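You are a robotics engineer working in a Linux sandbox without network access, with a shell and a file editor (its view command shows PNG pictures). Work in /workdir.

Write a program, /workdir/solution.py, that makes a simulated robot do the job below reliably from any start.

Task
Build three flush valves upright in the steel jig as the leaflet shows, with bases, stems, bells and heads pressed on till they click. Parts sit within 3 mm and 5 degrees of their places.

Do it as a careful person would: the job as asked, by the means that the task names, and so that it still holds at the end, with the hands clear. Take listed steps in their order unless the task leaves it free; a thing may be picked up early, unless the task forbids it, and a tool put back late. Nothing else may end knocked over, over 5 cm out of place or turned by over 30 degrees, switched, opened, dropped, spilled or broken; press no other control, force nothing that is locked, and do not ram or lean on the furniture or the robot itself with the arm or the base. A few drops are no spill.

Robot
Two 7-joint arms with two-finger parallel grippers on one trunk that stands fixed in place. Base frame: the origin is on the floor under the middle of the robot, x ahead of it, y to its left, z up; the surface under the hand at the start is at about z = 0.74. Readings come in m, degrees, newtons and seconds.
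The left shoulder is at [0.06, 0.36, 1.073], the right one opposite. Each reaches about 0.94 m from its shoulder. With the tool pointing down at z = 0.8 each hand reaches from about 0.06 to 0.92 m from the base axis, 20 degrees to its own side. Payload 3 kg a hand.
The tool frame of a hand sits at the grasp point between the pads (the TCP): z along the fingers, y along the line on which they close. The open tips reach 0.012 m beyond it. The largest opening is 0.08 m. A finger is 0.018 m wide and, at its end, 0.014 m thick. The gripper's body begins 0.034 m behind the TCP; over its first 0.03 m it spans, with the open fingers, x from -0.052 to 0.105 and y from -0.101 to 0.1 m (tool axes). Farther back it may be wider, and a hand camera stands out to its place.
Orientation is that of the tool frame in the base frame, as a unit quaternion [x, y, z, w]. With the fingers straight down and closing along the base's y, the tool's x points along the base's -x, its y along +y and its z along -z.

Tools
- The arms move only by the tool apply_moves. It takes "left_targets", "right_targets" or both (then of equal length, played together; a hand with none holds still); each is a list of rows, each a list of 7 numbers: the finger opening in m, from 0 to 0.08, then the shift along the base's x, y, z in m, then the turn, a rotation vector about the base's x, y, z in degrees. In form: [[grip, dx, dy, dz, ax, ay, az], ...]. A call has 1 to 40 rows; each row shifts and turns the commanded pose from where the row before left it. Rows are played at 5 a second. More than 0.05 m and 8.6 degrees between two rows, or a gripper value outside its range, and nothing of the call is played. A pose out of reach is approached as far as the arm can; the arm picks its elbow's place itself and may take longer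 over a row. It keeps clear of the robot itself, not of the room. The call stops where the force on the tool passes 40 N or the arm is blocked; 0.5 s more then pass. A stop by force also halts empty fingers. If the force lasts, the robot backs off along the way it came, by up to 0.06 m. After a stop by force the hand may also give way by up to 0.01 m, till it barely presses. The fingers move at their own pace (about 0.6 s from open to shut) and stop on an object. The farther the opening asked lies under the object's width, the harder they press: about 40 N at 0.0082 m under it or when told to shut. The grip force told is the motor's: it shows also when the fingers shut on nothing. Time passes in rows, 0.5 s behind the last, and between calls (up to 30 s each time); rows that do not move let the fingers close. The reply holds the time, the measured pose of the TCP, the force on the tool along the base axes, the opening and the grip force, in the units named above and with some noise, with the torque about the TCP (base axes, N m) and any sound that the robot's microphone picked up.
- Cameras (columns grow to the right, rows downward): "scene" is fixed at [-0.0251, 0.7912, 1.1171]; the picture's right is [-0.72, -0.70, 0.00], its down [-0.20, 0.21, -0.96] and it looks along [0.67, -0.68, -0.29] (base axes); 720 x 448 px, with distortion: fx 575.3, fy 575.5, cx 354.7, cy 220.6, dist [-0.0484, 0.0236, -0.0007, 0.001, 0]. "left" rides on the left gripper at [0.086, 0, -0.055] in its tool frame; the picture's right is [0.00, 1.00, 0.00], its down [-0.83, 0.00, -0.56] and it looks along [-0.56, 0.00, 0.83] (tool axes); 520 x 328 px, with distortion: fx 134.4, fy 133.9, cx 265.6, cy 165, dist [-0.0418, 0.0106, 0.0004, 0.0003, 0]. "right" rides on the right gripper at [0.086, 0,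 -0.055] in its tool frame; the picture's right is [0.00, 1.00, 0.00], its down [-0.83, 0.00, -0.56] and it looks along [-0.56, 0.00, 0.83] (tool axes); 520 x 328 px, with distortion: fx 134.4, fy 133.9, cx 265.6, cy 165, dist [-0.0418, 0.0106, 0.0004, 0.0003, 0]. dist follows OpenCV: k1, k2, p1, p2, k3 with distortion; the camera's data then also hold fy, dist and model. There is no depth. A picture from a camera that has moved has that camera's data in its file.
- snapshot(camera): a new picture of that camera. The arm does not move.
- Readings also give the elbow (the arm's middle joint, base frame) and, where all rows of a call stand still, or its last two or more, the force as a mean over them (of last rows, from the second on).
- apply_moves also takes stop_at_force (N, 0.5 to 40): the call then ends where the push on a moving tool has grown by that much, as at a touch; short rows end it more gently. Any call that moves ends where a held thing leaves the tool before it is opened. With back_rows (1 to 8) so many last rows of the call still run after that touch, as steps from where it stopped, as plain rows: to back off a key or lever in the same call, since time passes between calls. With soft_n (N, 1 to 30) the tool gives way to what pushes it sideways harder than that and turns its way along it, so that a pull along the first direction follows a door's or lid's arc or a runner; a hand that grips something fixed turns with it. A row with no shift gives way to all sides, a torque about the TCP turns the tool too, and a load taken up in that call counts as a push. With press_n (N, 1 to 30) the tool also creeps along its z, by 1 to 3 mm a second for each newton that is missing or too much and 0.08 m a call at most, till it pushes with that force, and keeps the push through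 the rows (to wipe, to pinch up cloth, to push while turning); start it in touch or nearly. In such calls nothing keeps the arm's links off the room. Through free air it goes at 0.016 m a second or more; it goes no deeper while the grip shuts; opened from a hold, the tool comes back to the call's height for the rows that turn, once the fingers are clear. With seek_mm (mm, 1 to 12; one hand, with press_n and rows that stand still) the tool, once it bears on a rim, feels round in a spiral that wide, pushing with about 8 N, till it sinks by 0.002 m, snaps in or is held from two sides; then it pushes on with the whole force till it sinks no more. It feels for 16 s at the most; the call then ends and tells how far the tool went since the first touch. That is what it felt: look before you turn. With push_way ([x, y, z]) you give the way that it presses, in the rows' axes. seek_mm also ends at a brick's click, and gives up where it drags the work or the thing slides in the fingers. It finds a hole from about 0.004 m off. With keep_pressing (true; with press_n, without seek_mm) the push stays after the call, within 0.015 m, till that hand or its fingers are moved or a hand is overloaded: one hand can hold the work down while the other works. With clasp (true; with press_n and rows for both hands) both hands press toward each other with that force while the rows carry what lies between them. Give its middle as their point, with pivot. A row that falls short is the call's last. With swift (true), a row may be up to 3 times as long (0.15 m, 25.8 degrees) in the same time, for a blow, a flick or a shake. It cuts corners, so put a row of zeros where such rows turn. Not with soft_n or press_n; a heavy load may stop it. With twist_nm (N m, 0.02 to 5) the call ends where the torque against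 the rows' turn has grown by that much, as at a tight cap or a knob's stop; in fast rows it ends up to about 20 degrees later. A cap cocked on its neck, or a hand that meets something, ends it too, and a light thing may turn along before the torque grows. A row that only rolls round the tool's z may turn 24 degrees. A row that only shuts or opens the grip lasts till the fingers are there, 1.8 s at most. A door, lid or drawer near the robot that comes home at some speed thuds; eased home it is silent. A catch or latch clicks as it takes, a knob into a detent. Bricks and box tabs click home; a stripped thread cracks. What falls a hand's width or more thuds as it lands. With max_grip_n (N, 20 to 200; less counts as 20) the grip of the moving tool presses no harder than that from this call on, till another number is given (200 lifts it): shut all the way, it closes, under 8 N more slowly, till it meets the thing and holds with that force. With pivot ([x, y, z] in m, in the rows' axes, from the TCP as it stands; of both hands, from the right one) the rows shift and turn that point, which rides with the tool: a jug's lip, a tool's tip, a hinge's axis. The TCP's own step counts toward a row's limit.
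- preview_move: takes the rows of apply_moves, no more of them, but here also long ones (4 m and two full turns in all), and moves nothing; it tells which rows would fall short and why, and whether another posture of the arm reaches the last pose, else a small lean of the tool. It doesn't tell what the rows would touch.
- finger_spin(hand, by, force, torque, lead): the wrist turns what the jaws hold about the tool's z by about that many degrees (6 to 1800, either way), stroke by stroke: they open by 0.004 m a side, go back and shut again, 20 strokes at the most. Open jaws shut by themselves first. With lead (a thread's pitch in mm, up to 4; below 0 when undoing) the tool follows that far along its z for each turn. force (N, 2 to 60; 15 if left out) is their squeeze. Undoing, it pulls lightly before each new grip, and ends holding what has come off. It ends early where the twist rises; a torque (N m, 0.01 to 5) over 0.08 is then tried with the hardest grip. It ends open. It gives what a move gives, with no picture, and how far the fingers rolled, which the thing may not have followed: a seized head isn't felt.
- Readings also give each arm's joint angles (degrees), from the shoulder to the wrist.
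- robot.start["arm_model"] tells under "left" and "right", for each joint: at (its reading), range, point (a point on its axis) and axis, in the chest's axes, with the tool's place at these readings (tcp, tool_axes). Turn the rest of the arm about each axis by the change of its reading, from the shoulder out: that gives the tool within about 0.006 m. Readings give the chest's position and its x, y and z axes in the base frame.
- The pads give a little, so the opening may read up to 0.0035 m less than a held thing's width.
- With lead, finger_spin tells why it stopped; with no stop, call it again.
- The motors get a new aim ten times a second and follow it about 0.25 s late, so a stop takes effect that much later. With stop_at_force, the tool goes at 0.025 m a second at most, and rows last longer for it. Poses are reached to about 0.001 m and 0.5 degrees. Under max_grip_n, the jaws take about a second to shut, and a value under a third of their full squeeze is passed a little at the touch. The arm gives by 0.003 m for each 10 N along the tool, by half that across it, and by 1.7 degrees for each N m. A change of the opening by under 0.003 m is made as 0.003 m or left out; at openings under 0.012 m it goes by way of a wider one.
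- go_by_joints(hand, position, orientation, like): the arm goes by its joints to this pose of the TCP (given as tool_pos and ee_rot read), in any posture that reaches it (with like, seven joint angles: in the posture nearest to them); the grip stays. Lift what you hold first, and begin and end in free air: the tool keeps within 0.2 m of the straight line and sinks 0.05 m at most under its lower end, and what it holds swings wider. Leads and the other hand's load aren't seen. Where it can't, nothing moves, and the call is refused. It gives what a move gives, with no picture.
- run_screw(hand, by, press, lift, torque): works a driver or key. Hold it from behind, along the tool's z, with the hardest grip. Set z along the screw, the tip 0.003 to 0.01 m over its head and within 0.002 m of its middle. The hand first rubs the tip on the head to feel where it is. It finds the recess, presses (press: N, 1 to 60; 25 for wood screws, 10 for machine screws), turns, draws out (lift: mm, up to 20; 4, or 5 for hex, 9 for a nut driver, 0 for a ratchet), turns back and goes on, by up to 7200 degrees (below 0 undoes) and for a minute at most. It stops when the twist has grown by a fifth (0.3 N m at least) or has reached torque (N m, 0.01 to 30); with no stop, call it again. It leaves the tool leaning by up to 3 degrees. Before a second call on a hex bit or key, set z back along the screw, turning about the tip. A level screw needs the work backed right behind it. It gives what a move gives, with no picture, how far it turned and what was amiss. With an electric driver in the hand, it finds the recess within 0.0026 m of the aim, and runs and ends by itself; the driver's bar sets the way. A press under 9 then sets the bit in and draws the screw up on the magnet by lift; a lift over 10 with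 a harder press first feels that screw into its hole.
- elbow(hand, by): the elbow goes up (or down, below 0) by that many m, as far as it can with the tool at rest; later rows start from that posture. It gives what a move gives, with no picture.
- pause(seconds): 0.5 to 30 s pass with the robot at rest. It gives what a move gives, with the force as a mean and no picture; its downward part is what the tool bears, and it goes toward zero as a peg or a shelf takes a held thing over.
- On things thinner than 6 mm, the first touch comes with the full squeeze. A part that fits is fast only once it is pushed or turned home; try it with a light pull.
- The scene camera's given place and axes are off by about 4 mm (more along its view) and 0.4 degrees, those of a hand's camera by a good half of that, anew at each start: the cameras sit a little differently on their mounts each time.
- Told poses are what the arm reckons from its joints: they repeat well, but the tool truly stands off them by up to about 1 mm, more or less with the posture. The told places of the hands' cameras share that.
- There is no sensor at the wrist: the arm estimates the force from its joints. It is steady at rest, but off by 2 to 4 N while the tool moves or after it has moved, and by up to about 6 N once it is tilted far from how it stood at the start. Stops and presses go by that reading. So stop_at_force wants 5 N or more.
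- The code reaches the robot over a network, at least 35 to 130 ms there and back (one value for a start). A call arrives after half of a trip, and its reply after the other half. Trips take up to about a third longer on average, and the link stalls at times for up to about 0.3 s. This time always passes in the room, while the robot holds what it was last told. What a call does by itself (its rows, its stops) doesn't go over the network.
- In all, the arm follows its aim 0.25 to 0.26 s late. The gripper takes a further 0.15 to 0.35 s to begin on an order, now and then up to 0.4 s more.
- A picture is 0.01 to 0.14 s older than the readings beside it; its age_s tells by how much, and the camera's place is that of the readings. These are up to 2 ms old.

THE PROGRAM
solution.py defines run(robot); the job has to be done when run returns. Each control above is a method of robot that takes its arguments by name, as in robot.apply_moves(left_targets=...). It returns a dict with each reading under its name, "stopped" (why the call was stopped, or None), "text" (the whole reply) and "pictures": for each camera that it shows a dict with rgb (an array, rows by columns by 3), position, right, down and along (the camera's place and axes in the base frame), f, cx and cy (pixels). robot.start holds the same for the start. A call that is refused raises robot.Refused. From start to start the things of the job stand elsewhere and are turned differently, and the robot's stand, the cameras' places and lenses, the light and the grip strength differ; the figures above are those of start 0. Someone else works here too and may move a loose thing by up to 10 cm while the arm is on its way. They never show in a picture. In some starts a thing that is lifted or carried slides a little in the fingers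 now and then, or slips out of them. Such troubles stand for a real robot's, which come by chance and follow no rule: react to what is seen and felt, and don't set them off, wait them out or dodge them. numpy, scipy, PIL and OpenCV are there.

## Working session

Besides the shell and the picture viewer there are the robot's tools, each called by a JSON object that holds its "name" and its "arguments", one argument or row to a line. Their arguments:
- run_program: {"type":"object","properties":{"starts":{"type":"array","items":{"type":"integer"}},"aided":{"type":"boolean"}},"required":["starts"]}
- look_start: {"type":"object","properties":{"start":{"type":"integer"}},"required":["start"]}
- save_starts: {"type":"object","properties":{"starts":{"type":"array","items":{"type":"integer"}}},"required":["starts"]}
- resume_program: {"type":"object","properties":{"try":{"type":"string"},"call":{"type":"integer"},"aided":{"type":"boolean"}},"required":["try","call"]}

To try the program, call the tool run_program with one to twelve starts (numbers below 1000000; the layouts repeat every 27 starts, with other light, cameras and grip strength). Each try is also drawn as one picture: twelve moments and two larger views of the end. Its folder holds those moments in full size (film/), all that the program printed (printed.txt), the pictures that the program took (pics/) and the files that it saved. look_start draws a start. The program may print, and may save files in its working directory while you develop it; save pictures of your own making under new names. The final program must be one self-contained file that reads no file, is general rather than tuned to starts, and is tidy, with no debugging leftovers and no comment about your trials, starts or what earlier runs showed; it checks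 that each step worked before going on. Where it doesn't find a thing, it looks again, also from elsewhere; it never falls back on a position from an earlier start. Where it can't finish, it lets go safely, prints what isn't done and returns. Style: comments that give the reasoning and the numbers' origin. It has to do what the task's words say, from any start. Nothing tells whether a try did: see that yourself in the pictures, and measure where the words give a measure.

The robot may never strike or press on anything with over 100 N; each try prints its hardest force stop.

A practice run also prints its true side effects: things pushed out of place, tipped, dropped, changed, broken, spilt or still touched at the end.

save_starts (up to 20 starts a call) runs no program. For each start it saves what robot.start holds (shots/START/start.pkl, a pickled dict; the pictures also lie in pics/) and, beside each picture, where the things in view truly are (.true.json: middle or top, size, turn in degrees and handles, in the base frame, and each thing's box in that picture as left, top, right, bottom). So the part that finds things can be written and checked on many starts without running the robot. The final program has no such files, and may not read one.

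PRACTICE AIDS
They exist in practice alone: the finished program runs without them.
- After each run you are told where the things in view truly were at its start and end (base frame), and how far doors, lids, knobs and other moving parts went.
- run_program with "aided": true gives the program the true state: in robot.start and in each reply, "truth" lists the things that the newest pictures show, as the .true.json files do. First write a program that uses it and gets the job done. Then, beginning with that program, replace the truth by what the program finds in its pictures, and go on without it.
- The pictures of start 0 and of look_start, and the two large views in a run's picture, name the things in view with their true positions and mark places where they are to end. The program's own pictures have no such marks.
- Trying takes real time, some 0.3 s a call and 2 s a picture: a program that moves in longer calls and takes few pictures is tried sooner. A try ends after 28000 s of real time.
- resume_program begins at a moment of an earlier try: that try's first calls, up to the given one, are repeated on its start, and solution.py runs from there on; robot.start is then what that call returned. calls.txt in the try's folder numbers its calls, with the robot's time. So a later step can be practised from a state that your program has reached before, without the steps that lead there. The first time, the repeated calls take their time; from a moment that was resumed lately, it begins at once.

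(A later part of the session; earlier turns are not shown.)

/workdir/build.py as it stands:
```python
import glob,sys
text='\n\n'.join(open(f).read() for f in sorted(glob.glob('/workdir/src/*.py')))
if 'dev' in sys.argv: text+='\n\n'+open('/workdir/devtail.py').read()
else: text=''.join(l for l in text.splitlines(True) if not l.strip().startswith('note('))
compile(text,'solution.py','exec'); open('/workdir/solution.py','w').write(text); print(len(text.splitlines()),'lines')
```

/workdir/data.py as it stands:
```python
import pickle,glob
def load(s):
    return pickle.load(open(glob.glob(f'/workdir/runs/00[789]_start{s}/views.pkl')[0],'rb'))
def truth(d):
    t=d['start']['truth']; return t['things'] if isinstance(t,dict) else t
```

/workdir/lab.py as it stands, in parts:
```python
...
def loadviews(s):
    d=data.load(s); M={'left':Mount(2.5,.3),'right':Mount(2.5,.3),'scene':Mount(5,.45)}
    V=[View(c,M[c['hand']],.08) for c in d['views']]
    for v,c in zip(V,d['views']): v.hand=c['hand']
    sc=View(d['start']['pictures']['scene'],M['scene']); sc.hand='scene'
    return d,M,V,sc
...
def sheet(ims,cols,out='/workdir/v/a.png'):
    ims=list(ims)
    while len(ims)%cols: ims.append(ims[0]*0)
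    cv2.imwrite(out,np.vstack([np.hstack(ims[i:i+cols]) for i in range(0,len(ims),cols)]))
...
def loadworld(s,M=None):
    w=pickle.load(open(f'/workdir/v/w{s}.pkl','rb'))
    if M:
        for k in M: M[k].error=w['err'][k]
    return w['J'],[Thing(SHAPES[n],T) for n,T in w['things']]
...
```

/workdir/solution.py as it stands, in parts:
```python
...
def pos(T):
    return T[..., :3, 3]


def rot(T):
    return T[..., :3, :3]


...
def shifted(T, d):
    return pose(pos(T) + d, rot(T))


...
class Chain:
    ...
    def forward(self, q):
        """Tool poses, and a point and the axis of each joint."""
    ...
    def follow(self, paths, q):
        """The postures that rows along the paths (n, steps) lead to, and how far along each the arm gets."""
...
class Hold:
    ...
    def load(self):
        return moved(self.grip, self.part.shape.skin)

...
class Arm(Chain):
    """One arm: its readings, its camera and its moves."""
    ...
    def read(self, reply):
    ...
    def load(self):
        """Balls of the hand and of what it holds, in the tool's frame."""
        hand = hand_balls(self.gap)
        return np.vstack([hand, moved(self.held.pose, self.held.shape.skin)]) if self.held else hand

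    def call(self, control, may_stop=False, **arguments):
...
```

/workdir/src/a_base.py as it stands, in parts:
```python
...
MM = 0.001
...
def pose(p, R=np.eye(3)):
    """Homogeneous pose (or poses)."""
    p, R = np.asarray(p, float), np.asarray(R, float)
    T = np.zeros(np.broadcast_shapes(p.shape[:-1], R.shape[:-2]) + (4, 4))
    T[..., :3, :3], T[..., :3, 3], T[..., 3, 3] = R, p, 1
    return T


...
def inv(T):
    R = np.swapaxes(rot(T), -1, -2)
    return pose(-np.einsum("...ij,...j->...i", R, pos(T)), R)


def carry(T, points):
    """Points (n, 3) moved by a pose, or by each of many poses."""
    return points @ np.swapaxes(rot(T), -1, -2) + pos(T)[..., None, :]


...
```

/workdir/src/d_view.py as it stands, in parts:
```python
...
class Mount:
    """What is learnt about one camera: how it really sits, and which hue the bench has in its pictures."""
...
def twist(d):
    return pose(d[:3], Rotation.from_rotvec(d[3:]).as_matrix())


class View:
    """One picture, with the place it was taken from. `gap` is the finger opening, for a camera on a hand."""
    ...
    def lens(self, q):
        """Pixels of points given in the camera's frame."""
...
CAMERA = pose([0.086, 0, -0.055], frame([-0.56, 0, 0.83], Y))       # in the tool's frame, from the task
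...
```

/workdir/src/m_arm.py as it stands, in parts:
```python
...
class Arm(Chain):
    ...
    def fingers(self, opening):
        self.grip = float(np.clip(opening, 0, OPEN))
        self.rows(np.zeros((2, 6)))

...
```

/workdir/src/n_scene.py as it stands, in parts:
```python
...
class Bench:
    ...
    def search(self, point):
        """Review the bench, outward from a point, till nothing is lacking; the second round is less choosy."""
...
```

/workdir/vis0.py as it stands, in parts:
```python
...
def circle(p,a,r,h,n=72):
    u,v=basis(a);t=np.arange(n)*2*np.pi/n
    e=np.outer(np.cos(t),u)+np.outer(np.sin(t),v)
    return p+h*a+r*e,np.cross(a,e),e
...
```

View /workdir/v/a.png

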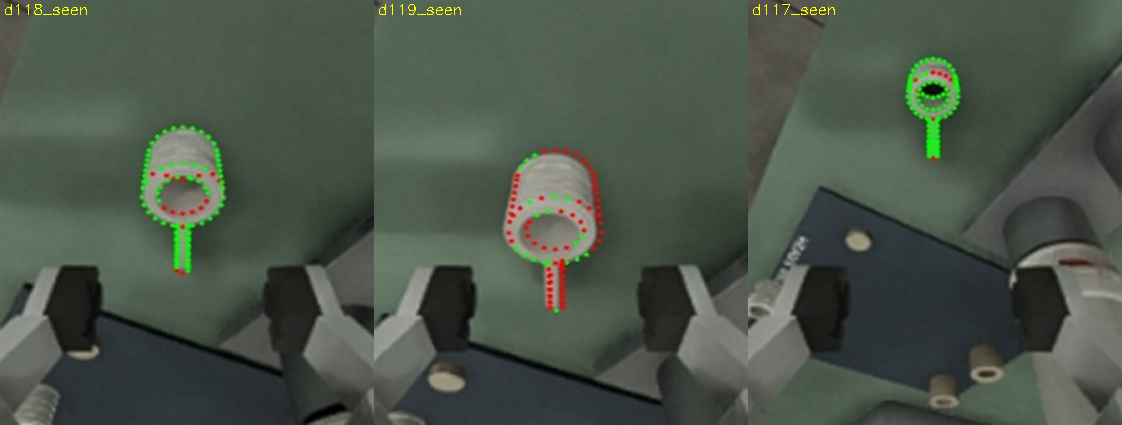

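```bash
cd /workdir; export OMP_NUM_THREADS=1
python build.py; python - <<'E'
s=open('/workdir/solution.py').read()
s+='''
def run(robot):
    np.set_printoptions(precision=3,suppress=True,linewidth=200)
    st=pickle.load(open('/workdir/shots/15/start.pkl','rb')); print(list(robot.start)[:40])
    r=robot.pause(seconds=.5); r['arm_model']=st['arm_model']; robot.start=r
    a=Arm(robot,'right'); print(np.degrees(a.q),a.pose); print(a.forward(a.q[None])[0][0])
    def t(tag,q):
        T=a.forward(q[None])[0][0]
        try:
            a.call(robot.go_by_joints,hand='right',position=pos(T).tolist(),orientation=Rotation.from_matrix(rot(T)).as_quat().tolist(),like=np.degrees(q).tolist()); print(tag,'ok',np.degrees(a.q-q).round(1),np.degrees(a.q).round(0))
        except Trouble as e: print(tag,e,np.degrees(q).round(0),pos(T))
    q0=a.q.copy()
    for dz in (.05,.1,.15,.2,.25,.3):
        tr,ok=a.follow(shifted(a.pose*0+a.forward(q0[None])[0][0],np.outer(np.linspace(0,dz,10),Z))[None],q0[None]); print(ok[0,-1],end=' '); t(dz,tr[0,-1])
    for f in (.2,.4,.7,1): t(f,q0+f*(a.home-q0))
import pickle
'''
open('/workdir/solution.py','w').write(s)
E
```

```text
1628 lines
```

{"name": "resume_program", "arguments": {
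  "try": "027_start15",
  "call": 456
}}

```text
start 15: the program ran to its end; ended at 584 s after 11 calls; force stops 0; side effects: fv stem2 is still touched; picture: runs/028_start15/film.png
truly, at the start (base frame, m): outlet washer middle [0.617, 0.477, 0.759], turned -90.0 degrees; disc seal middle [0.719, 0.477, 0.76], turned -90.0 degrees; outlet washer middle [0.617, 0.38, 0.759], turned -90.0 degrees; disc seal middle [0.719, 0.38, 0.76], turned -90.0 degrees; outlet washer middle [0.617, 0.283, 0.759], turned -90.0 degrees; disc seal middle [0.719, 0.283, 0.76], turned -90.0 degrees; outlet base middle [0.825, 0.477, 0.787], turned -90.0 degrees; overflow stem middle [0.831, -0.163, 0.866], turned -90.0 degrees; valve bell middle [0.719, -0.163, 0.805], turned -90.0 degrees; lifting head middle [0.583, -0.02, 0.754], turned -170.0 degrees; outlet base middle [0.825, 0.38, 0.787], turned -65.0 degrees; overflow stem middle [0.934, -0.203, 0.764], turned 68.0 degrees; valve bell middle [0.719, -0.26, 0.805], turned -50.0 degrees; lifting head middle [0.609, -0.266, 0.76], turned -90.0 degrees; outlet base middle [0.825, 0.283, 0.787], turned -40.0 degrees; overflow stem middle [0.879, -0.398, 0.763], turned -153.0 degrees
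truly, at the end (base frame, m): outlet washer middle [0.741, 0.06, 0.801], turned -142.0 degrees; disc seal middle [0.74, 0.059, 0.812], turned 170.0 degrees; outlet washer middle [0.739, 0.17, 0.801], turned -122.0 degrees; disc seal middle [0.739, -0.052, 0.812], turned -93.0 degrees; outlet washer middle [0.74, -0.05, 0.801], turned -74.0 degrees; disc seal middle [0.739, 0.169, 0.812], turned -119.0 degrees; outlet base middle [0.74, -0.05, 0.797], turned -156.0 degrees; overflow stem middle [0.739, 0.169, 0.928], turned -119.0 degrees; valve bell middle [0.719, -0.162, 0.805], turned -90.0 degrees; lifting head middle [0.583, -0.02, 0.754], turned -170.0 degrees; outlet base middle [0.739, 0.17, 0.797], turned -101.0 degrees; overflow stem middle [0.238, -0.619, 1.113], turned 162.0 degrees; valve bell middle [0.719, -0.259, 0.805], turned -50.0 degrees; lifting head middle [0.609, -0.266, 0.76], turned -90.0 degrees; outlet base middle [0.741, 0.06, 0.797], turned -69.0 degrees; overflow stem middle [0.74, 0.059, 0.928], turned -100.0 degrees
['stopped', 'text', 'clock', 'left_tool_pos', 'left_ee_rot', 'left_wrist_force', 'left_moment', 'left_finger_gap', 'left_finger_force', 'left_joint angles', 'left_elbow', 'right_tool_pos', 'right_ee_rot', 'right_wrist_force', 'right_moment', 'right_finger_gap', 'right_finger_force', 'right_joint angles', 'right_elbow', "right joints allow a turn about the tool's z of", 'chest position', 'chest axes', 'pictures', 'arm_model']
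[ 0.5 52.1 -2.8 66.9 35.7 46.9 86.3] [[ 0.242  0.916  0.319  0.881]
 [ 0.849 -0.359  0.387 -0.33 ]
 [ 0.47   0.177 -0.865  0.922]
 [ 0.     0.     0.     1.   ]]
[[ 0.242  0.916  0.319  0.881]
 [ 0.85  -0.359  0.386 -0.33 ]
 [ 0.468  0.178 -0.865  0.922]
 [ 0.     0.     0.     1.   ]]
True 0.05 ok [-0.1 -0.   0.1 -0.1 -0.1 -0.1  0. ] [ 1. 48. -4. 66. 34. 51. 89.]
True 0.1 ok [-0.1  0.   0.1 -0.2 -0.1  0.1  0.1] [ 1. 46. -5. 63. 33. 56. 92.]
True 0.15 ok [-0.1  0.   0.2 -0.1 -0.2  0.1  0.1] [ 1. 45. -5. 59. 31. 61. 95.]
True 0.2 ok [-0.2  0.   0.3 -0.1 -0.2 -0.   0.1] [ 0. 45. -6. 51. 30. 68. 98.]
True 0.25 ok [-0.3  0.7  0.6 -1.2 -0.4  0.4  0.3] [ -2.  52.  -5.  31.  29.  79. 104.]
False 0.3 ok [  3.3  -0.1 -10.4  -0.4   9.    0.9  -1.9] [ -3.  53.  -1.  31.  25.  84. 107.]
0.2 ok [-0.1  0.   0.1 -0.1  0.   0.   0.2] [-9. 34. -3. 82. 28. 53. 60.]
0.4 ok [ 1.9  0.1 -2.2 -0.1  0.9  0.2 -0.6] [-16.  16.  -5.  96.  22.  59.  33.]
0.7 ok [ 0.6 -0.1 -0.5 -0.  -0.3  0.   0.1] [-30. -11.  -3. 119.  10.  68.  -6.]
1 ok [-0.7  0.1  0.6 -0.2  0.6  0.  -0.5] [-45. -37.  -2. 140.  -1.  77. -46.]
```

```bash
cd /workdir; cat > errs.py <<'E'
import re,sys,glob,numpy as np
np.set_printoptions(precision=1,suppress=True,linewidth=200)
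for f in sorted(glob.glob('runs/%03d_*/log.txt'%int(sys.argv[1]))):
    side=None; E={}
    for l in open(f):
        m=re.search(r'plan ----- (\w+) (left|right)',l)
        if m: side=m[2]
        m=re.search(r'^\d+ (seen|placed|held) #\d+ (\w+).*err\[(.*?)\]',l)
        if m:
            e=np.array(m[3].split(),float)
            if abs(e).max()<8: E.setdefault((side,m[1]),[]).append(e)
    print(f.split('/')[1],' | '.join('%s %s %s±%s'%(k[0][0],k[1],np.mean(v,0),np.std(v,0)) for k,v in sorted(E.items()) if k[1]!='held'))
E
python errs.py 27; cat t11.py | head -40
```

```text
027_start0 l placed [ 1.   1.7 -0.2]±[1.2 1.1 0.4] | l seen [0.7 1.5 0.5]±[0.9 1.9 1.3] | r placed [ 0.6  0.4 -0.5]±[0.8 0.9 1.5] | r seen [0.5 0.3 0. ]±[0.9 1.1 1.6]
027_start15 l placed [-0.2  1.6 -0.3]±[0.6 0.9 0.1] | l seen [-0.1  1.3 -0.2]±[0.3 0.7 1.1] | r placed [ 0.9  2.8 -0.1]±[0.5 1.2 0.1] | r seen [-2.   1.5  1.1]±[1.9 3.7 2. ]
027_start23 l placed [ 0.7 -0.3 -0.1]±[1.1 1.  0.4] | l seen [ 1.  -0.7  0.8]±[0.6 0.7 0.6] | r placed [-0.8  0.9  0.4]±[1.7 0.6 0.5] | r seen [0.  1.3 0.7]±[0.5 1.7 0.7]
027_start9 l placed [ 0.1  0.7 -0.2]±[0.6 0.7 0.1] | l seen [0.8 0.2 0.2]±[0.6 0.4 0.5] | r placed [-0.7  0.7  0.1]±[0.6 0.6 0.3] | r seen [-0.3  0.4  0.4]±[0.6 0.8 0.8]
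from lab import *
for s in map(int,sys.argv[1:]):
    d,M,V,sc=loadviews(s); J,K=loadworld(s,M); tr=alltruth(d); t0=time.time()
    if sum(k.shape is SEAL for k in K)<3: K+=find_parts(SEAL,1,grid(J+[0,.32,0],.15,.007),V[21:27],K)
    out=[]
    for k in K:
        if k.shape is HEAD:
            f=Thing(HEAD,k.pose@pose([0,0,.029],turn(X,180))); vs=nearest(V[:16],k.middle,8); fit([f],vs,K[:11],(2,2)); fit([k],vs,K[:11],(2,2))
            if k.pose[2,2]<0: k.pose,f.pose,k.support,f.support=f.pose,k.pose,f.support,k.support
            out.append(round(k.support-f.support,2))
    R=[k for k in K if k.shape in (BELL,STEM,HEAD)]; L=[k for k in K if k.shape in (BASE,SEAL,WASHER)]
    for th,vs,m in ((R,[V[i] for i in (1,3,4,6,8,9,10,11,12,13,14,16,17,19)],'right'),(L,V[21:28]+V[28:29]+V[30:],'left')):
        fit([K[0]]+th,vs,K,(4,3,2),[STANDING]+[FREE]*len(th),[M[m]],thin=2)
    def err(th):
        e=[min((t.middle-x['centre'] for t in th if t.shape.name in x['name']),key=norm) for x in tr if any(t.shape.name in x['name'] for t in th)]
        e=np.array(e)*1e3; return np.round(np.r_[e.mean(0),np.abs(e).max()],1)
    print(s,err(R),err(L),out,round(time.time()-t0))
    pickle.dump(dict(J=pos(K[0].pose),things=[(k.shape.name,k.pose) for k in K],err={k:m.error for k,m in M.items()}),open(f'v/w{s}.pkl','wb'))
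```

```bash
cd /workdir; export OMP_NUM_THREADS=1; cat > t15.py <<'E'
from lab import *
ims=[]
for s in (0,5):
    d,M,V,sc=loadviews(s)
    vs=[v for v in V if v.hand=='right']
    med=np.median([v.rgb for v in vs],0).astype(np.uint8)
    k=5; im=cv2.resize(med[:,:,::-1],None,fx=k,fy=k,interpolation=cv2.INTER_CUBIC); im=(255*(im/255.)**.6).astype(np.uint8)
    for b in fingers(.08)[:2]:
        for u in vs[0].lens(carry(inv(CAMERA),b.corners)): cv2.circle(im,tuple(((u+.5)*k).astype(int)),2,(0,0,255),-1)
    ims.append(im[190*k:280*k,140*k:390*k])
sheet(ims,1)
E
python t15.py
```

```text
(no output)
```

View /workdir/v/a.png

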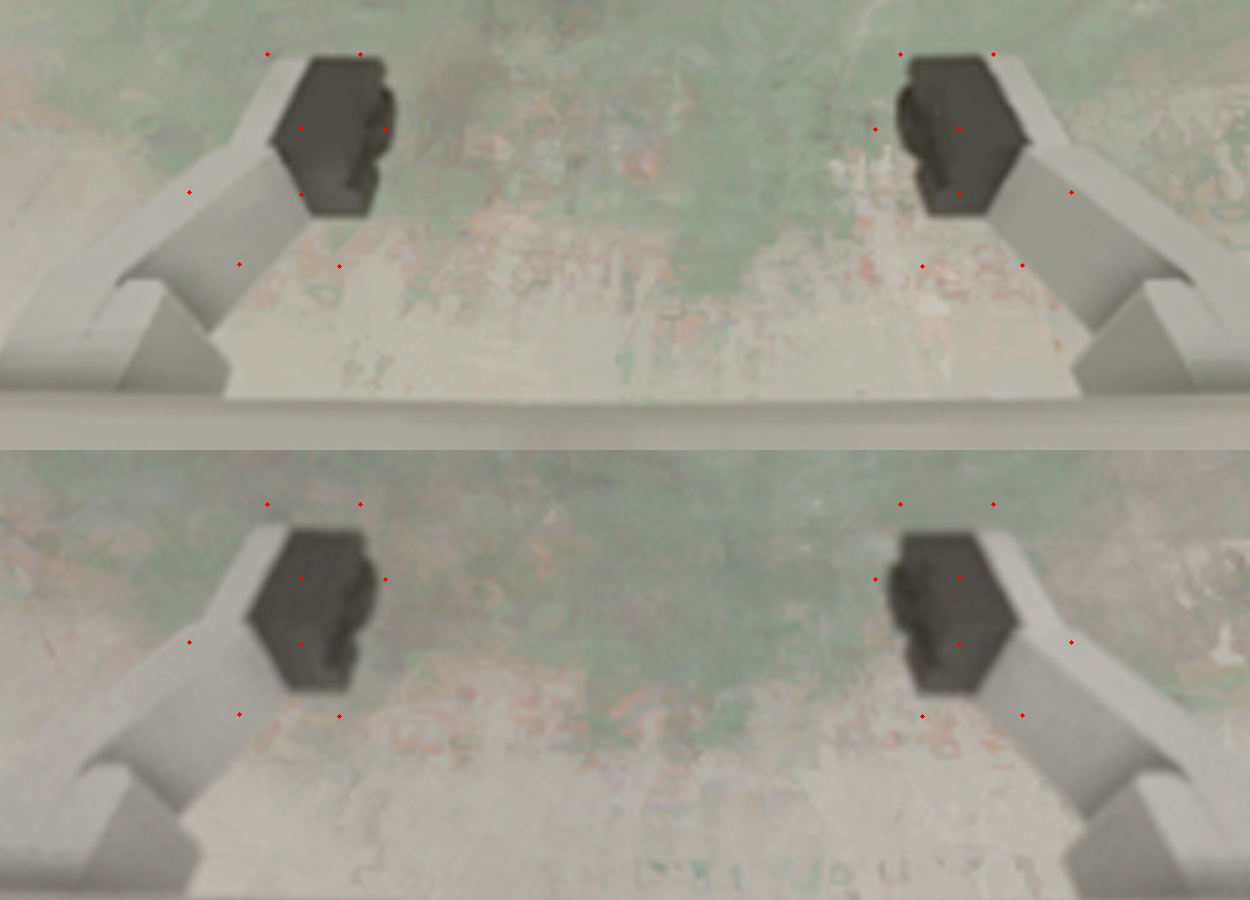

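```bash
cd /workdir; export OMP_NUM_THREADS=1; cat > t15.py <<'E'
from lab import *
from scipy.optimize import least_squares
def centroids(vs,guess):
    grey=np.median([v.rgb.mean(2) for v in vs],0); out=[]
    for u in guess:
        for _ in range(3):
            c,r=np.round(u).astype(int); win=grey[r-22:r+23,c-19:c+20]
            dark,light=np.percentile(win,[10,60]); w=np.clip((light-win)/(light-dark)*2.5-.75,0,1)
            lab_,n=ndimage.label(w>0); w*=lab_==np.argmax(np.bincount(lab_.ravel(),w.ravel()))
            u=np.array(ndimage.center_of_mass(w))[::-1]+[c-19,r-22]
        out.append(u)
    return np.array(out)
rows=[]
for s in range(27):
    d,M,V,sc=loadviews(s); loadworld(s,M)
    for h in('left','right'):
        vs=[v for v in V if v.hand==h]; c=[c for c in d['views'] if c['hand']==h][0]
        st=d['start']; tool=pose(st[h+'_tool_pos'],Rotation.from_quat(st[h+'_ee_rot']).as_matrix()); cam=inv(tool)@View(st['pictures'][h],Mount(1,1)).told
        g=vs[0].lens(carry(inv(CAMERA),np.array([[0,-.043,0.003],[0,.043,0.003]])))
        v=vs[0]; lens=SimpleNamespace(dist=v.dist,focal=v.focal,centre=v.centre)
        rows.append((s,h,centroids(vs,g),M[h].error.copy(),lens,cam))
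pickle.dump(rows,open('v/pads.pkl','wb'))
print(np.std([pos(r[5]) for r in rows],0)*1e3,np.mean([pos(r[5]) for r in rows],0),np.std([r[4].focal for r in rows],0),np.std([r[4].centre for r in rows],0))
def res(p):
    P=np.array([[p[0],-p[1],p[2]],[p[0],p[1],p[2]]])*MM
    return np.array([(View.lens(r[4],carry(inv(CAMERA@twist(r[3])),P))-r[2]).ravel() for r in rows])
o=least_squares(lambda p:np.r_[res(p).ravel(),.01*p[0]],[0,43,3]); R=res(o.x); print(o.x,R.mean(0),R.std(0))
print('sum/diff',np.std(R[:,0]+R[:,2])/2,np.std(R[:,0]-R[:,2]),np.std(R[:,1]+R[:,3])/2,np.std(R[:,1]-R[:,3]))
E=np.array([r[3] for r in rows]); print(E.mean(0)*[1e3,1e3,1e3,57,57,57],E.std(0)*[1e3,1e3,1e3,57,57,57])
for h in('left','right'):
    k=[r[1]==h for r in rows]; print(h,R[k].mean(0),R[k].std(0))
E
python t15.py
```

```text
[0.5516 0.5073 0.3585] [ 0.0857 -0.0001 -0.0552] [0. 0.] [0. 0.]
[ 4.2187 43.2147 -0.0378] [-0.3692  0.0415 -0.3648 -0.0303] [0.6232 0.8708 0.4955 0.8628]
sum/diff 0.3444367322549968 0.8907364303030498 0.8620655465807464 0.1814736780605377
[ 0.0319 -0.2395  0.0484 -0.0819  0.0864  0.0339] [1.2433 1.15   2.3642 0.1204 0.1441 0.1509]
left [ 0.1111 -0.4116 -0.4723 -0.5064] [0.3764 0.6142 0.4412 0.608 ]
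right [-0.8494  0.4947 -0.2573  0.4458] [0.417  0.8537 0.5228 0.8161]
```

```bash
cd /workdir && ls && wc -l src/*.py devtail.py build.py
```

```text
__pycache__
build.py
corr0_left.npy
data.py
dev.py
devtail.py
dm.py
errs.py
geo.py
lab.py
lt.py
lt2.py
m1.py
mont.py
ortho.py
pics
rect.py
refine.py
runs
shots
solution.py
src
start0
t1.py
t10.py
t11.py
t12.py
t13.py
t14.py
t15.py
t2.py
t3.py
t4.py
t5.py
t6.py
t7.py
t8.py
t9.py
tol.py
v
vis0.py
   96 src/a_base.py
  147 src/b_shape.py
   57 src/c_parts.py
  135 src/d_view.py
   88 src/e_fit.py
  151 src/f_find.py
   95 src/g_grasp.py
   83 src/k_chain.py
  258 src/l_plan.py
  102 src/m_arm.py
  149 src/n_scene.py
  259 src/p_job.py
   72 devtail.py
    5 build.py
 1697 total
```

```bash
cd /workdir && cat src/a_base.py src/b_shape.py src/c_parts.py
```

```text
import copy
import functools
import itertools
import re
from collections import namedtuple
from types import SimpleNamespace

import cv2
import numpy as np
from scipy import ndimage
from scipy.linalg import block_diag
from scipy.spatial import cKDTree
from scipy.spatial.distance import cdist
from scipy.spatial.transform import Rotation

X, Y, Z = np.eye(3)
MM = 0.001
TABLE = 0.74                                    # bench top, from the task
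DOWN = np.diag([-1.0, 1.0, -1.0])               # tool axes with the fingers straight down
OPEN = 0.08                                     # largest finger opening


# ---------------------------------------------------------------- geometry

def norm(v):
    return np.linalg.norm(v, axis=-1)


def unit(v):
    return v / np.maximum(norm(v), 1e-12)[..., None]


def dot(a, b):
    return np.einsum("...i,...i->...", a, b)


def turn(axis, degrees):
    """Rotation matrix (or matrices) about a unit axis."""
    return Rotation.from_rotvec(np.asarray(axis) * np.asarray(degrees, float)[..., None], degrees=True).as_matrix()


def rotvec(R):
    return Rotation.from_matrix(R).as_rotvec()


def angle(a, b):
    return np.degrees(np.arccos(np.clip(dot(a, b), -1, 1)))


def frame(z, x=(0.8, 0.36, 0.48)):
    """Axes with the given z and with x as near to the given x as can be."""
    z = unit(np.asarray(z, float))
    y = unit(np.cross(z, x))
    return np.stack([np.cross(y, z), y, z], -1)


def pose(p, R=np.eye(3)):
    """Homogeneous pose (or poses)."""
    p, R = np.asarray(p, float), np.asarray(R, float)
    T = np.zeros(np.broadcast_shapes(p.shape[:-1], R.shape[:-2]) + (4, 4))
    T[..., :3, :3], T[..., :3, 3], T[..., 3, 3] = R, p, 1
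    return T


def pos(T):
    return T[..., :3, 3]


def rot(T):
    return T[..., :3, :3]


def axis(T, i=2):
    return T[..., :3, i]


def inv(T):
    R = np.swapaxes(rot(T), -1, -2)
    return pose(-np.einsum("...ij,...j->...i", R, pos(T)), R)


def carry(T, points):
    """Points (n, 3) moved by a pose, or by each of many poses."""
    return points @ np.swapaxes(rot(T), -1, -2) + pos(T)[..., None, :]


def shifted(T, d):
    return pose(pos(T) + d, rot(T))


def between(A, B, step, degrees):
    """Poses on the straight way from A to B, without A, at most that far apart."""
    d, w = pos(B) - pos(A), rotvec(rot(B) @ rot(A).T)
    n = int(max(1, np.ceil(norm(d) / step), np.ceil(np.degrees(norm(w)) / degrees)))
    f = np.arange(1, n + 1)[:, None] / n
    return pose(pos(A) + f * d, Rotation.from_rotvec(f * w).as_matrix() @ rot(A))
# ---------------------------------------------------------------- shapes

class Turned:
    """A piece turned about an upright axis. Its profile lists radius, height, ... in mm, counter-clockwise."""

    CELL, RIM = 0.5 * MM, 0.05

    def __init__(self, profile, at=(0, 0)):
        self.corners = np.reshape(profile, (-1, 2)) * MM
        self.at = np.array([*at, 0]) * MM
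        (_, foot), (radius, top) = self.corners.min(0), self.corners.max(0)
        self.low, self.high = self.at + [-radius, -radius, foot], self.at + [radius, radius, top]
        self.origin = np.array([0, foot - self.RIM])
        self.size = np.array([radius + self.RIM, top - foot + 2 * self.RIM])
        wall = np.zeros(np.round(self.size / self.CELL).astype(int)[::-1] + 1, np.uint8)
        cv2.fillPoly(wall, [np.round((self.corners - self.origin) / self.CELL).astype(np.int32)], 1)
        filled = np.maximum.accumulate(wall[:, ::-1], 1)[:, ::-1]
        self.tables = [((ndimage.distance_transform_edt(1 - m) - ndimage.distance_transform_edt(m) + m) * self.CELL)
                       .astype(np.float32) for m in (wall, filled)]

    def distance(self, p, solid):
        r, h = np.hypot(p[..., 0] - self.at[0], p[..., 1] - self.at[1]), p[..., 2] - self.origin[1]
        r0, h0 = np.minimum(r, self.size[0]), np.clip(h, 0, self.size[1])
        return self.tables[solid][(h0 / self.CELL + 0.5).astype(int), (r0 / self.CELL + 0.5).astype(int)] + np.hypot(r - r0, h - h0)

    def sides(self):
        """Start, run and outward normal of each side of the profile."""
        run = np.roll(self.corners, -1, 0) - self.corners
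        return self.corners, run, unit(run[:, ::-1] * [1, -1])

    def edges(self, step):
        """Points on the rings, each with its tangent and the two faces that meet there (normal times width)."""
        corners, run, normals = self.sides()
        normals = normals * norm(run)[:, None]
        for (r, h), n1, n2 in zip(corners, np.roll(normals, 1, 0), normals):
            if r > 0:
                for a in np.linspace(0, 2 * np.pi, max(8, int(2 * np.pi * r / step)), endpoint=False):
                    e = np.array([np.cos(a), np.sin(a), 0])
                    yield self.at + r * e + h * Z, np.cross(Z, e), n1[0] * e + n1[1] * Z, n2[0] * e + n2[1] * Z

    def flanks(self, step):
        """Points of the profile whose outline runs wherever the line of sight grazes them."""
        for start, run, n in zip(*self.sides()):
            count = int(norm(run) / step + 0.6) * (n[0] > 0.2)
            for i, side in itertools.product(range(count), (-1, 1)):
                yield (*self.at[:2], *(start + run * (i + 0.5) / count), *n, side)


class Block:
    """A box given by two corners in mm, leaning about its y axis if asked."""

    def __init__(self, low, high, lean=0, at=(0, 0, 0)):
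        self.half = np.subtract(high, low) * MM / 2
        self.pose = pose(np.array(at) * MM, turn(Y, lean)) @ pose(np.add(high, low) * MM / 2)
        self.corners = carry(self.pose, self.half * list(itertools.product((-1, 1), repeat=3)))
        self.low, self.high = self.corners.min(0), self.corners.max(0)

    def distance(self, p, solid):
        d = np.abs((p - pos(self.pose)) @ rot(self.pose)) - self.half
        return norm(np.maximum(d, 0)) + np.minimum(d.max(-1), 0)

    def edges(self, step):
        for i, s1, s2 in itertools.product(range(3), (-1, 1), (-1, 1)):
            t, n1, n2 = np.roll(rot(self.pose).T, -i, 0) * [[1], [s1], [s2]]
            a, b, c = np.roll(self.half, -i)
            count = int(2 * a / step + 0.3)
            for k in range(count):
                yield pos(self.pose) + t * a * ((2 * k + 1) / count - 1) + n1 * b + n2 * c, t, n1 * 2 * c, n2 * 2 * b

    def flanks(self, step):
        return ()


class Shape:
    """A rigid form made of pieces. `step` is the spacing of the points at which its edges are looked for."""

    def __init__(self, name, pieces, step):
        self.name, self.pieces = name, pieces
        self.low, self.high = np.min([p.low for p in pieces], 0), np.max([p.high for p in pieces], 0)
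        self.middle, self.radius = (self.low + self.high) / 2, norm(self.high - self.low) / 2
        self.round = all(isinstance(p, Turned) and not p.at.any() for p in pieces)
        self.edges = np.array([e for p in pieces for e in p.edges(step * MM)])
        self.edges = self.edges[self.distance(self.edges[:, 0]) > -MM]
        self.flanks = np.reshape([f for p in pieces for f in p.flanks(step * MM)], (-1, 7))

    def distance(self, p, solid=False):
        return np.min([piece.distance(p, solid) for piece in self.pieces], 0)

    def outline(self, eyes, focal, thin=1):
        """The edges seen from each eye: points, tangents, outward normals, and which of them show.

        A crease counts only where both its faces are over 2.5 pixels wide; else it blurs into the next edge."""
        point, tangent, n1, n2 = np.swapaxes(self.edges[::thin], 0, 1)
        sight = eyes[:, None] - point
        wide1, wide2 = (dot(sight, n) / dot(sight, sight) * np.reshape(focal, (-1, 1)) for n in (n1, n2))
        n1, n2 = unit(n1), unit(n2)
        faces = (wide1 * wide2 < 0) | ((np.minimum(wide1, wide2) > 2.5) & (dot(n1, n2) < 0.75))

        x, y, r, h, nr, nh, side = self.flanks[::thin].T
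        dx, dy = eyes[:, :1] - x, eyes[:, 1:2] - y
        graze = (r - nh * (eyes[:, 2:] - h) / nr) / np.maximum(np.hypot(dx, dy), 1e-6)
        a = np.arctan2(dy, dx) + side * np.arccos(np.clip(graze, -1, 1))
        e = np.stack([np.cos(a), np.sin(a), 0 * a], -1)
        r, nr, nh = r[:, None], nr[:, None], nh[:, None]
        flank = np.stack([x, y, h], -1) + r * e, nr * Z - nh * e, nr * e + nh * Z
        joined = [np.concatenate([np.broadcast_to(a, sight.shape), b], 1) for a, b in zip((point, tangent, unit(n1 + n2)), flank)]
        return *joined, np.concatenate([faces, np.abs(graze) < 1], 1)


class Thing:
    """A shape at a pose."""

    def __init__(self, shape, T):
        self.shape, self.pose, self.support = shape, T, 0.0

    @property
    def middle(self):
        return carry(self.pose, self.shape.middle[None])[0]

    def local(self, points):
        return (points - pos(self.pose)) @ rot(self.pose)

    def distance(self, points, reach=0.05, solid=True):
        """Distance from the thing, its hollows counted as solid; beyond `reach` just that from its bounding box."""
        p = self.local(points)
        outside = np.maximum(np.abs(p - self.shape.middle) - (self.shape.high - self.shape.middle), 0)
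        d = np.sqrt(dot(outside, outside))
        near = d < reach
        d[near] = self.shape.distance(p[near], solid)
        return d

    def hides(self, points, eye):
        """Whether the thing stands between each point and the eye, found by marching along the lines of sight."""
        p = self.local(points)
        way = self.local(eye) - p
        with np.errstate(divide="ignore", invalid="ignore"):
            a, b = (self.shape.low - p) / way, (self.shape.high - p) / way
        t, end = np.maximum(np.minimum(a, b).max(-1), 0), np.minimum(np.maximum(a, b).min(-1), 1)
        hidden, length, live = np.zeros(len(p), bool), norm(way), np.arange(len(p))
        for stride in 1.5 * MM * 1.12 ** np.arange(30):
            live = live[(t[live] < end[live]) & ~hidden[live]]
            if not len(live):
                break
            d = self.shape.distance(p[live] + t[live, None] * way[live])
            hidden[live] = d <= 0
            t[live] += np.maximum(d, stride) / length[live]
        return hidden
def tube(inner, outer, foot, top, at=(0, 0)):
    return Turned([inner, foot, outer, foot, outer, top, inner, top], at)


class Kind(Shape):
    """A kind of part. `core` lists balls (x, y, z, radius in mm) inside its outline, `rests` the ways it can lie
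    (tilt and spin in degrees, and mm between its lowest point and the bench), `lays` the tilts at which it may be put down."""

    def __init__(self, name, pieces, step, core, rests, lays=(0,)):
        super().__init__(name, pieces, step)
        self.core = np.array(core) * MM
        spine = np.linspace([0, 0, 0], [0, 0, self.high[2]], int(self.high[2] / 0.012) + 2)
        self.skin = np.vstack([np.column_stack([spine, -self.distance(spine, True)]), np.pad(self.edges[::3, 0], ((0, 0), (0, 1)))])
        self.rests, self.lays = [self.lying(*rest) for rest in rests], [self.lying(tilt, 0, 0) for tilt in lays]

    def lying(self, tilt, spin, lift):
        R = turn(Y, tilt) @ turn(Z, spin)
        height = TABLE + lift * MM - (self.edges[:, 0] @ R.T)[:, 2].min()
        return pose([*-(R @ self.core[0, :3])[:2], height], R)


def ring(radius, height, size):
    return [(*turn(Z, a)[:2, 0] * radius, height, size) for a in range(0, 360, 60)]


# The parts and the furniture, in mm, as measured in close pictures. A part's frame lies in its foot, z up.
WASHER = Kind("washer", [tube(23.6, 32, 0, 5.5)], 6, ring(28, 3, 4), [(0, 0, 3), (0, 0, 16)])
SEAL = Kind("seal", [Turned([6, 0, 27, 0, 29.3, 3.5, 5.4, 3.5])], 6, ring(14, 2, 12), [(0, 0, 3), (0, 0, 18)])
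BASE = Kind("base", [Turned([18.7, 0, 23.2, 0, 23.2, 51.3, 39.4, 51.3, 39.4, 54, 18.7, 54]),
                     Turned([30.7, 72.5, 39.3, 72.5, 39.3, 75.3, 34, 75.3, 34, 83.5, 30.7, 83.5])], 7,
            [(0, 0, 34, 23), (0, 0, 12, 13), (0, 0, 56, 22)] + ring(28, 60, 9)[::2], [(0, 0, 4), (180, 0, 3), (90, 0, 3), (73, 0, 3)], (0, 73))
STEM = Kind("stem", [Turned([0, 0, 5.4, 0, 5.4, 4, 10, 4, 10, 25.3, 29.6, 25.3, 29.6, 27, 27, 28, 27, 86.5, 11.9, 86.5,
                             11.9, 238, 9.4, 238, 9.4, 100, 0, 100])], 6,
            [(0, 0, 57, 27), (0, 0, 150, 12), (0, 0, 226, 12), (0, 0, 188, 12), (0, 0, 112, 12), (0, 0, 12, 10)],
            [(tilt, 0, 4) for tilt in range(0, 90, 4)] + [(tilt, 0, lift) for tilt in range(88, 113, 4) for lift in (1, 10)], [95.7])
BELL = Kind("bell", [Turned([37, 0, 39, 0, 39, 12.5, 34.6, 13.5, 33.7, 92, 33.1, 102, 30.2, 109, 23, 115.4, 15, 118.5,
                             12.3, 118.5, 12.3, 114, 24, 109, 30, 98, 32, 10])], 6,
            [(0, 0, 58, 33), (0, 0, 30, 32), (0, 0, 88, 30)], [(0, 0, 4), (10, 0, 4), (180, 0, 3), (93, 0, 3), (83, 0, 3), (103, 0, 3)], (0, 93.8))
HEAD = Kind("head", [Turned([12.2, 0.6, 15.6, 0.6, 15.6, 28.4, 9.8, 28.4, 9.8, 27, 12.2, 27]),
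                     Block((15, -2.6, 2.4), (47.7, 2.6, 5)), Block((15, -2.6, 24), (47.7, 2.6, 26.6)),
                     Block((44.7, -2.6, 5), (47.7, 2.6, 24))], 4,
            [(0, 0, 14, 14), (44, 0, 14, 3), (30, 0, 24, 3), (30, 0, 5, 3)],
            [(4, 0, 4), (18, 0, 3), (-12, 0, 4), (176, 0, 4), (90, 70, 3), (90, -70, 3)], (0, -90))
KINDS = (WASHER, BASE, SEAL, STEM, BELL, HEAD)

SOCKETS, ROWS = (110, 0, -110), (97, 0, -97)
JIG = Shape("jig", [Block((-55, -160, 2), (55, 160, 12))]
            + [Turned([24.5, 12, 36.6, 12, 36.6, 61, 33.6, 61, 33.6, 58, 24.5, 58], (0, y)) for y in SOCKETS], 9)
LEFT_MAT = Shape("left mat", [Block((-170, -140, 0), (149, 140, 6))] + [piece for y in ROWS for piece in (
    Turned([0, 6, 28, 6, 28, 16, 23, 16, 23, 20, 0, 20], (-102, y)), tube(7, 24, 6, 18, (0, y)), tube(24, 30.3, 6, 25, (106, y)))], 12)
RIGHT_MAT = Shape("right mat", [Block((-167, -140, 0), (153, 140, 6))] + [tube(11, 19, 6, 30, (115, y)) for y in ROWS], 10)
LEAFLET = Shape("leaflet", [Block((0, -210, 0), (2, 210, 302), 29.5, (0, 0, 4)), Block((0, -210, 0), (193, 210, 3))], 15)
TRAY = Shape("tray", [Block((-170, -138, 0), (170, -134, 60)), Block((-170, 134, 0), (170, 138, 60)),
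                      Block((-170, -134, 0), (-166, 134, 60)), Block((166, -134, 0), (170, 134, 60))], 15)
CLOTH = Shape("cloth", [Turned([0, 0, 115, 0, 115, 95, 75, 170, 0, 170], (-15, -15))], 50)     # heaped in the tray
BODY = Shape("robot", [Turned([0, 0, 150, 0, 150, 800, 0, 800])]
             + [Turned([0, 0, 80, 0, 80, 400, 0, 400], (60, y)) for y in (-360, 360)], 50)    # trunk and shoulders, from the bench up
```

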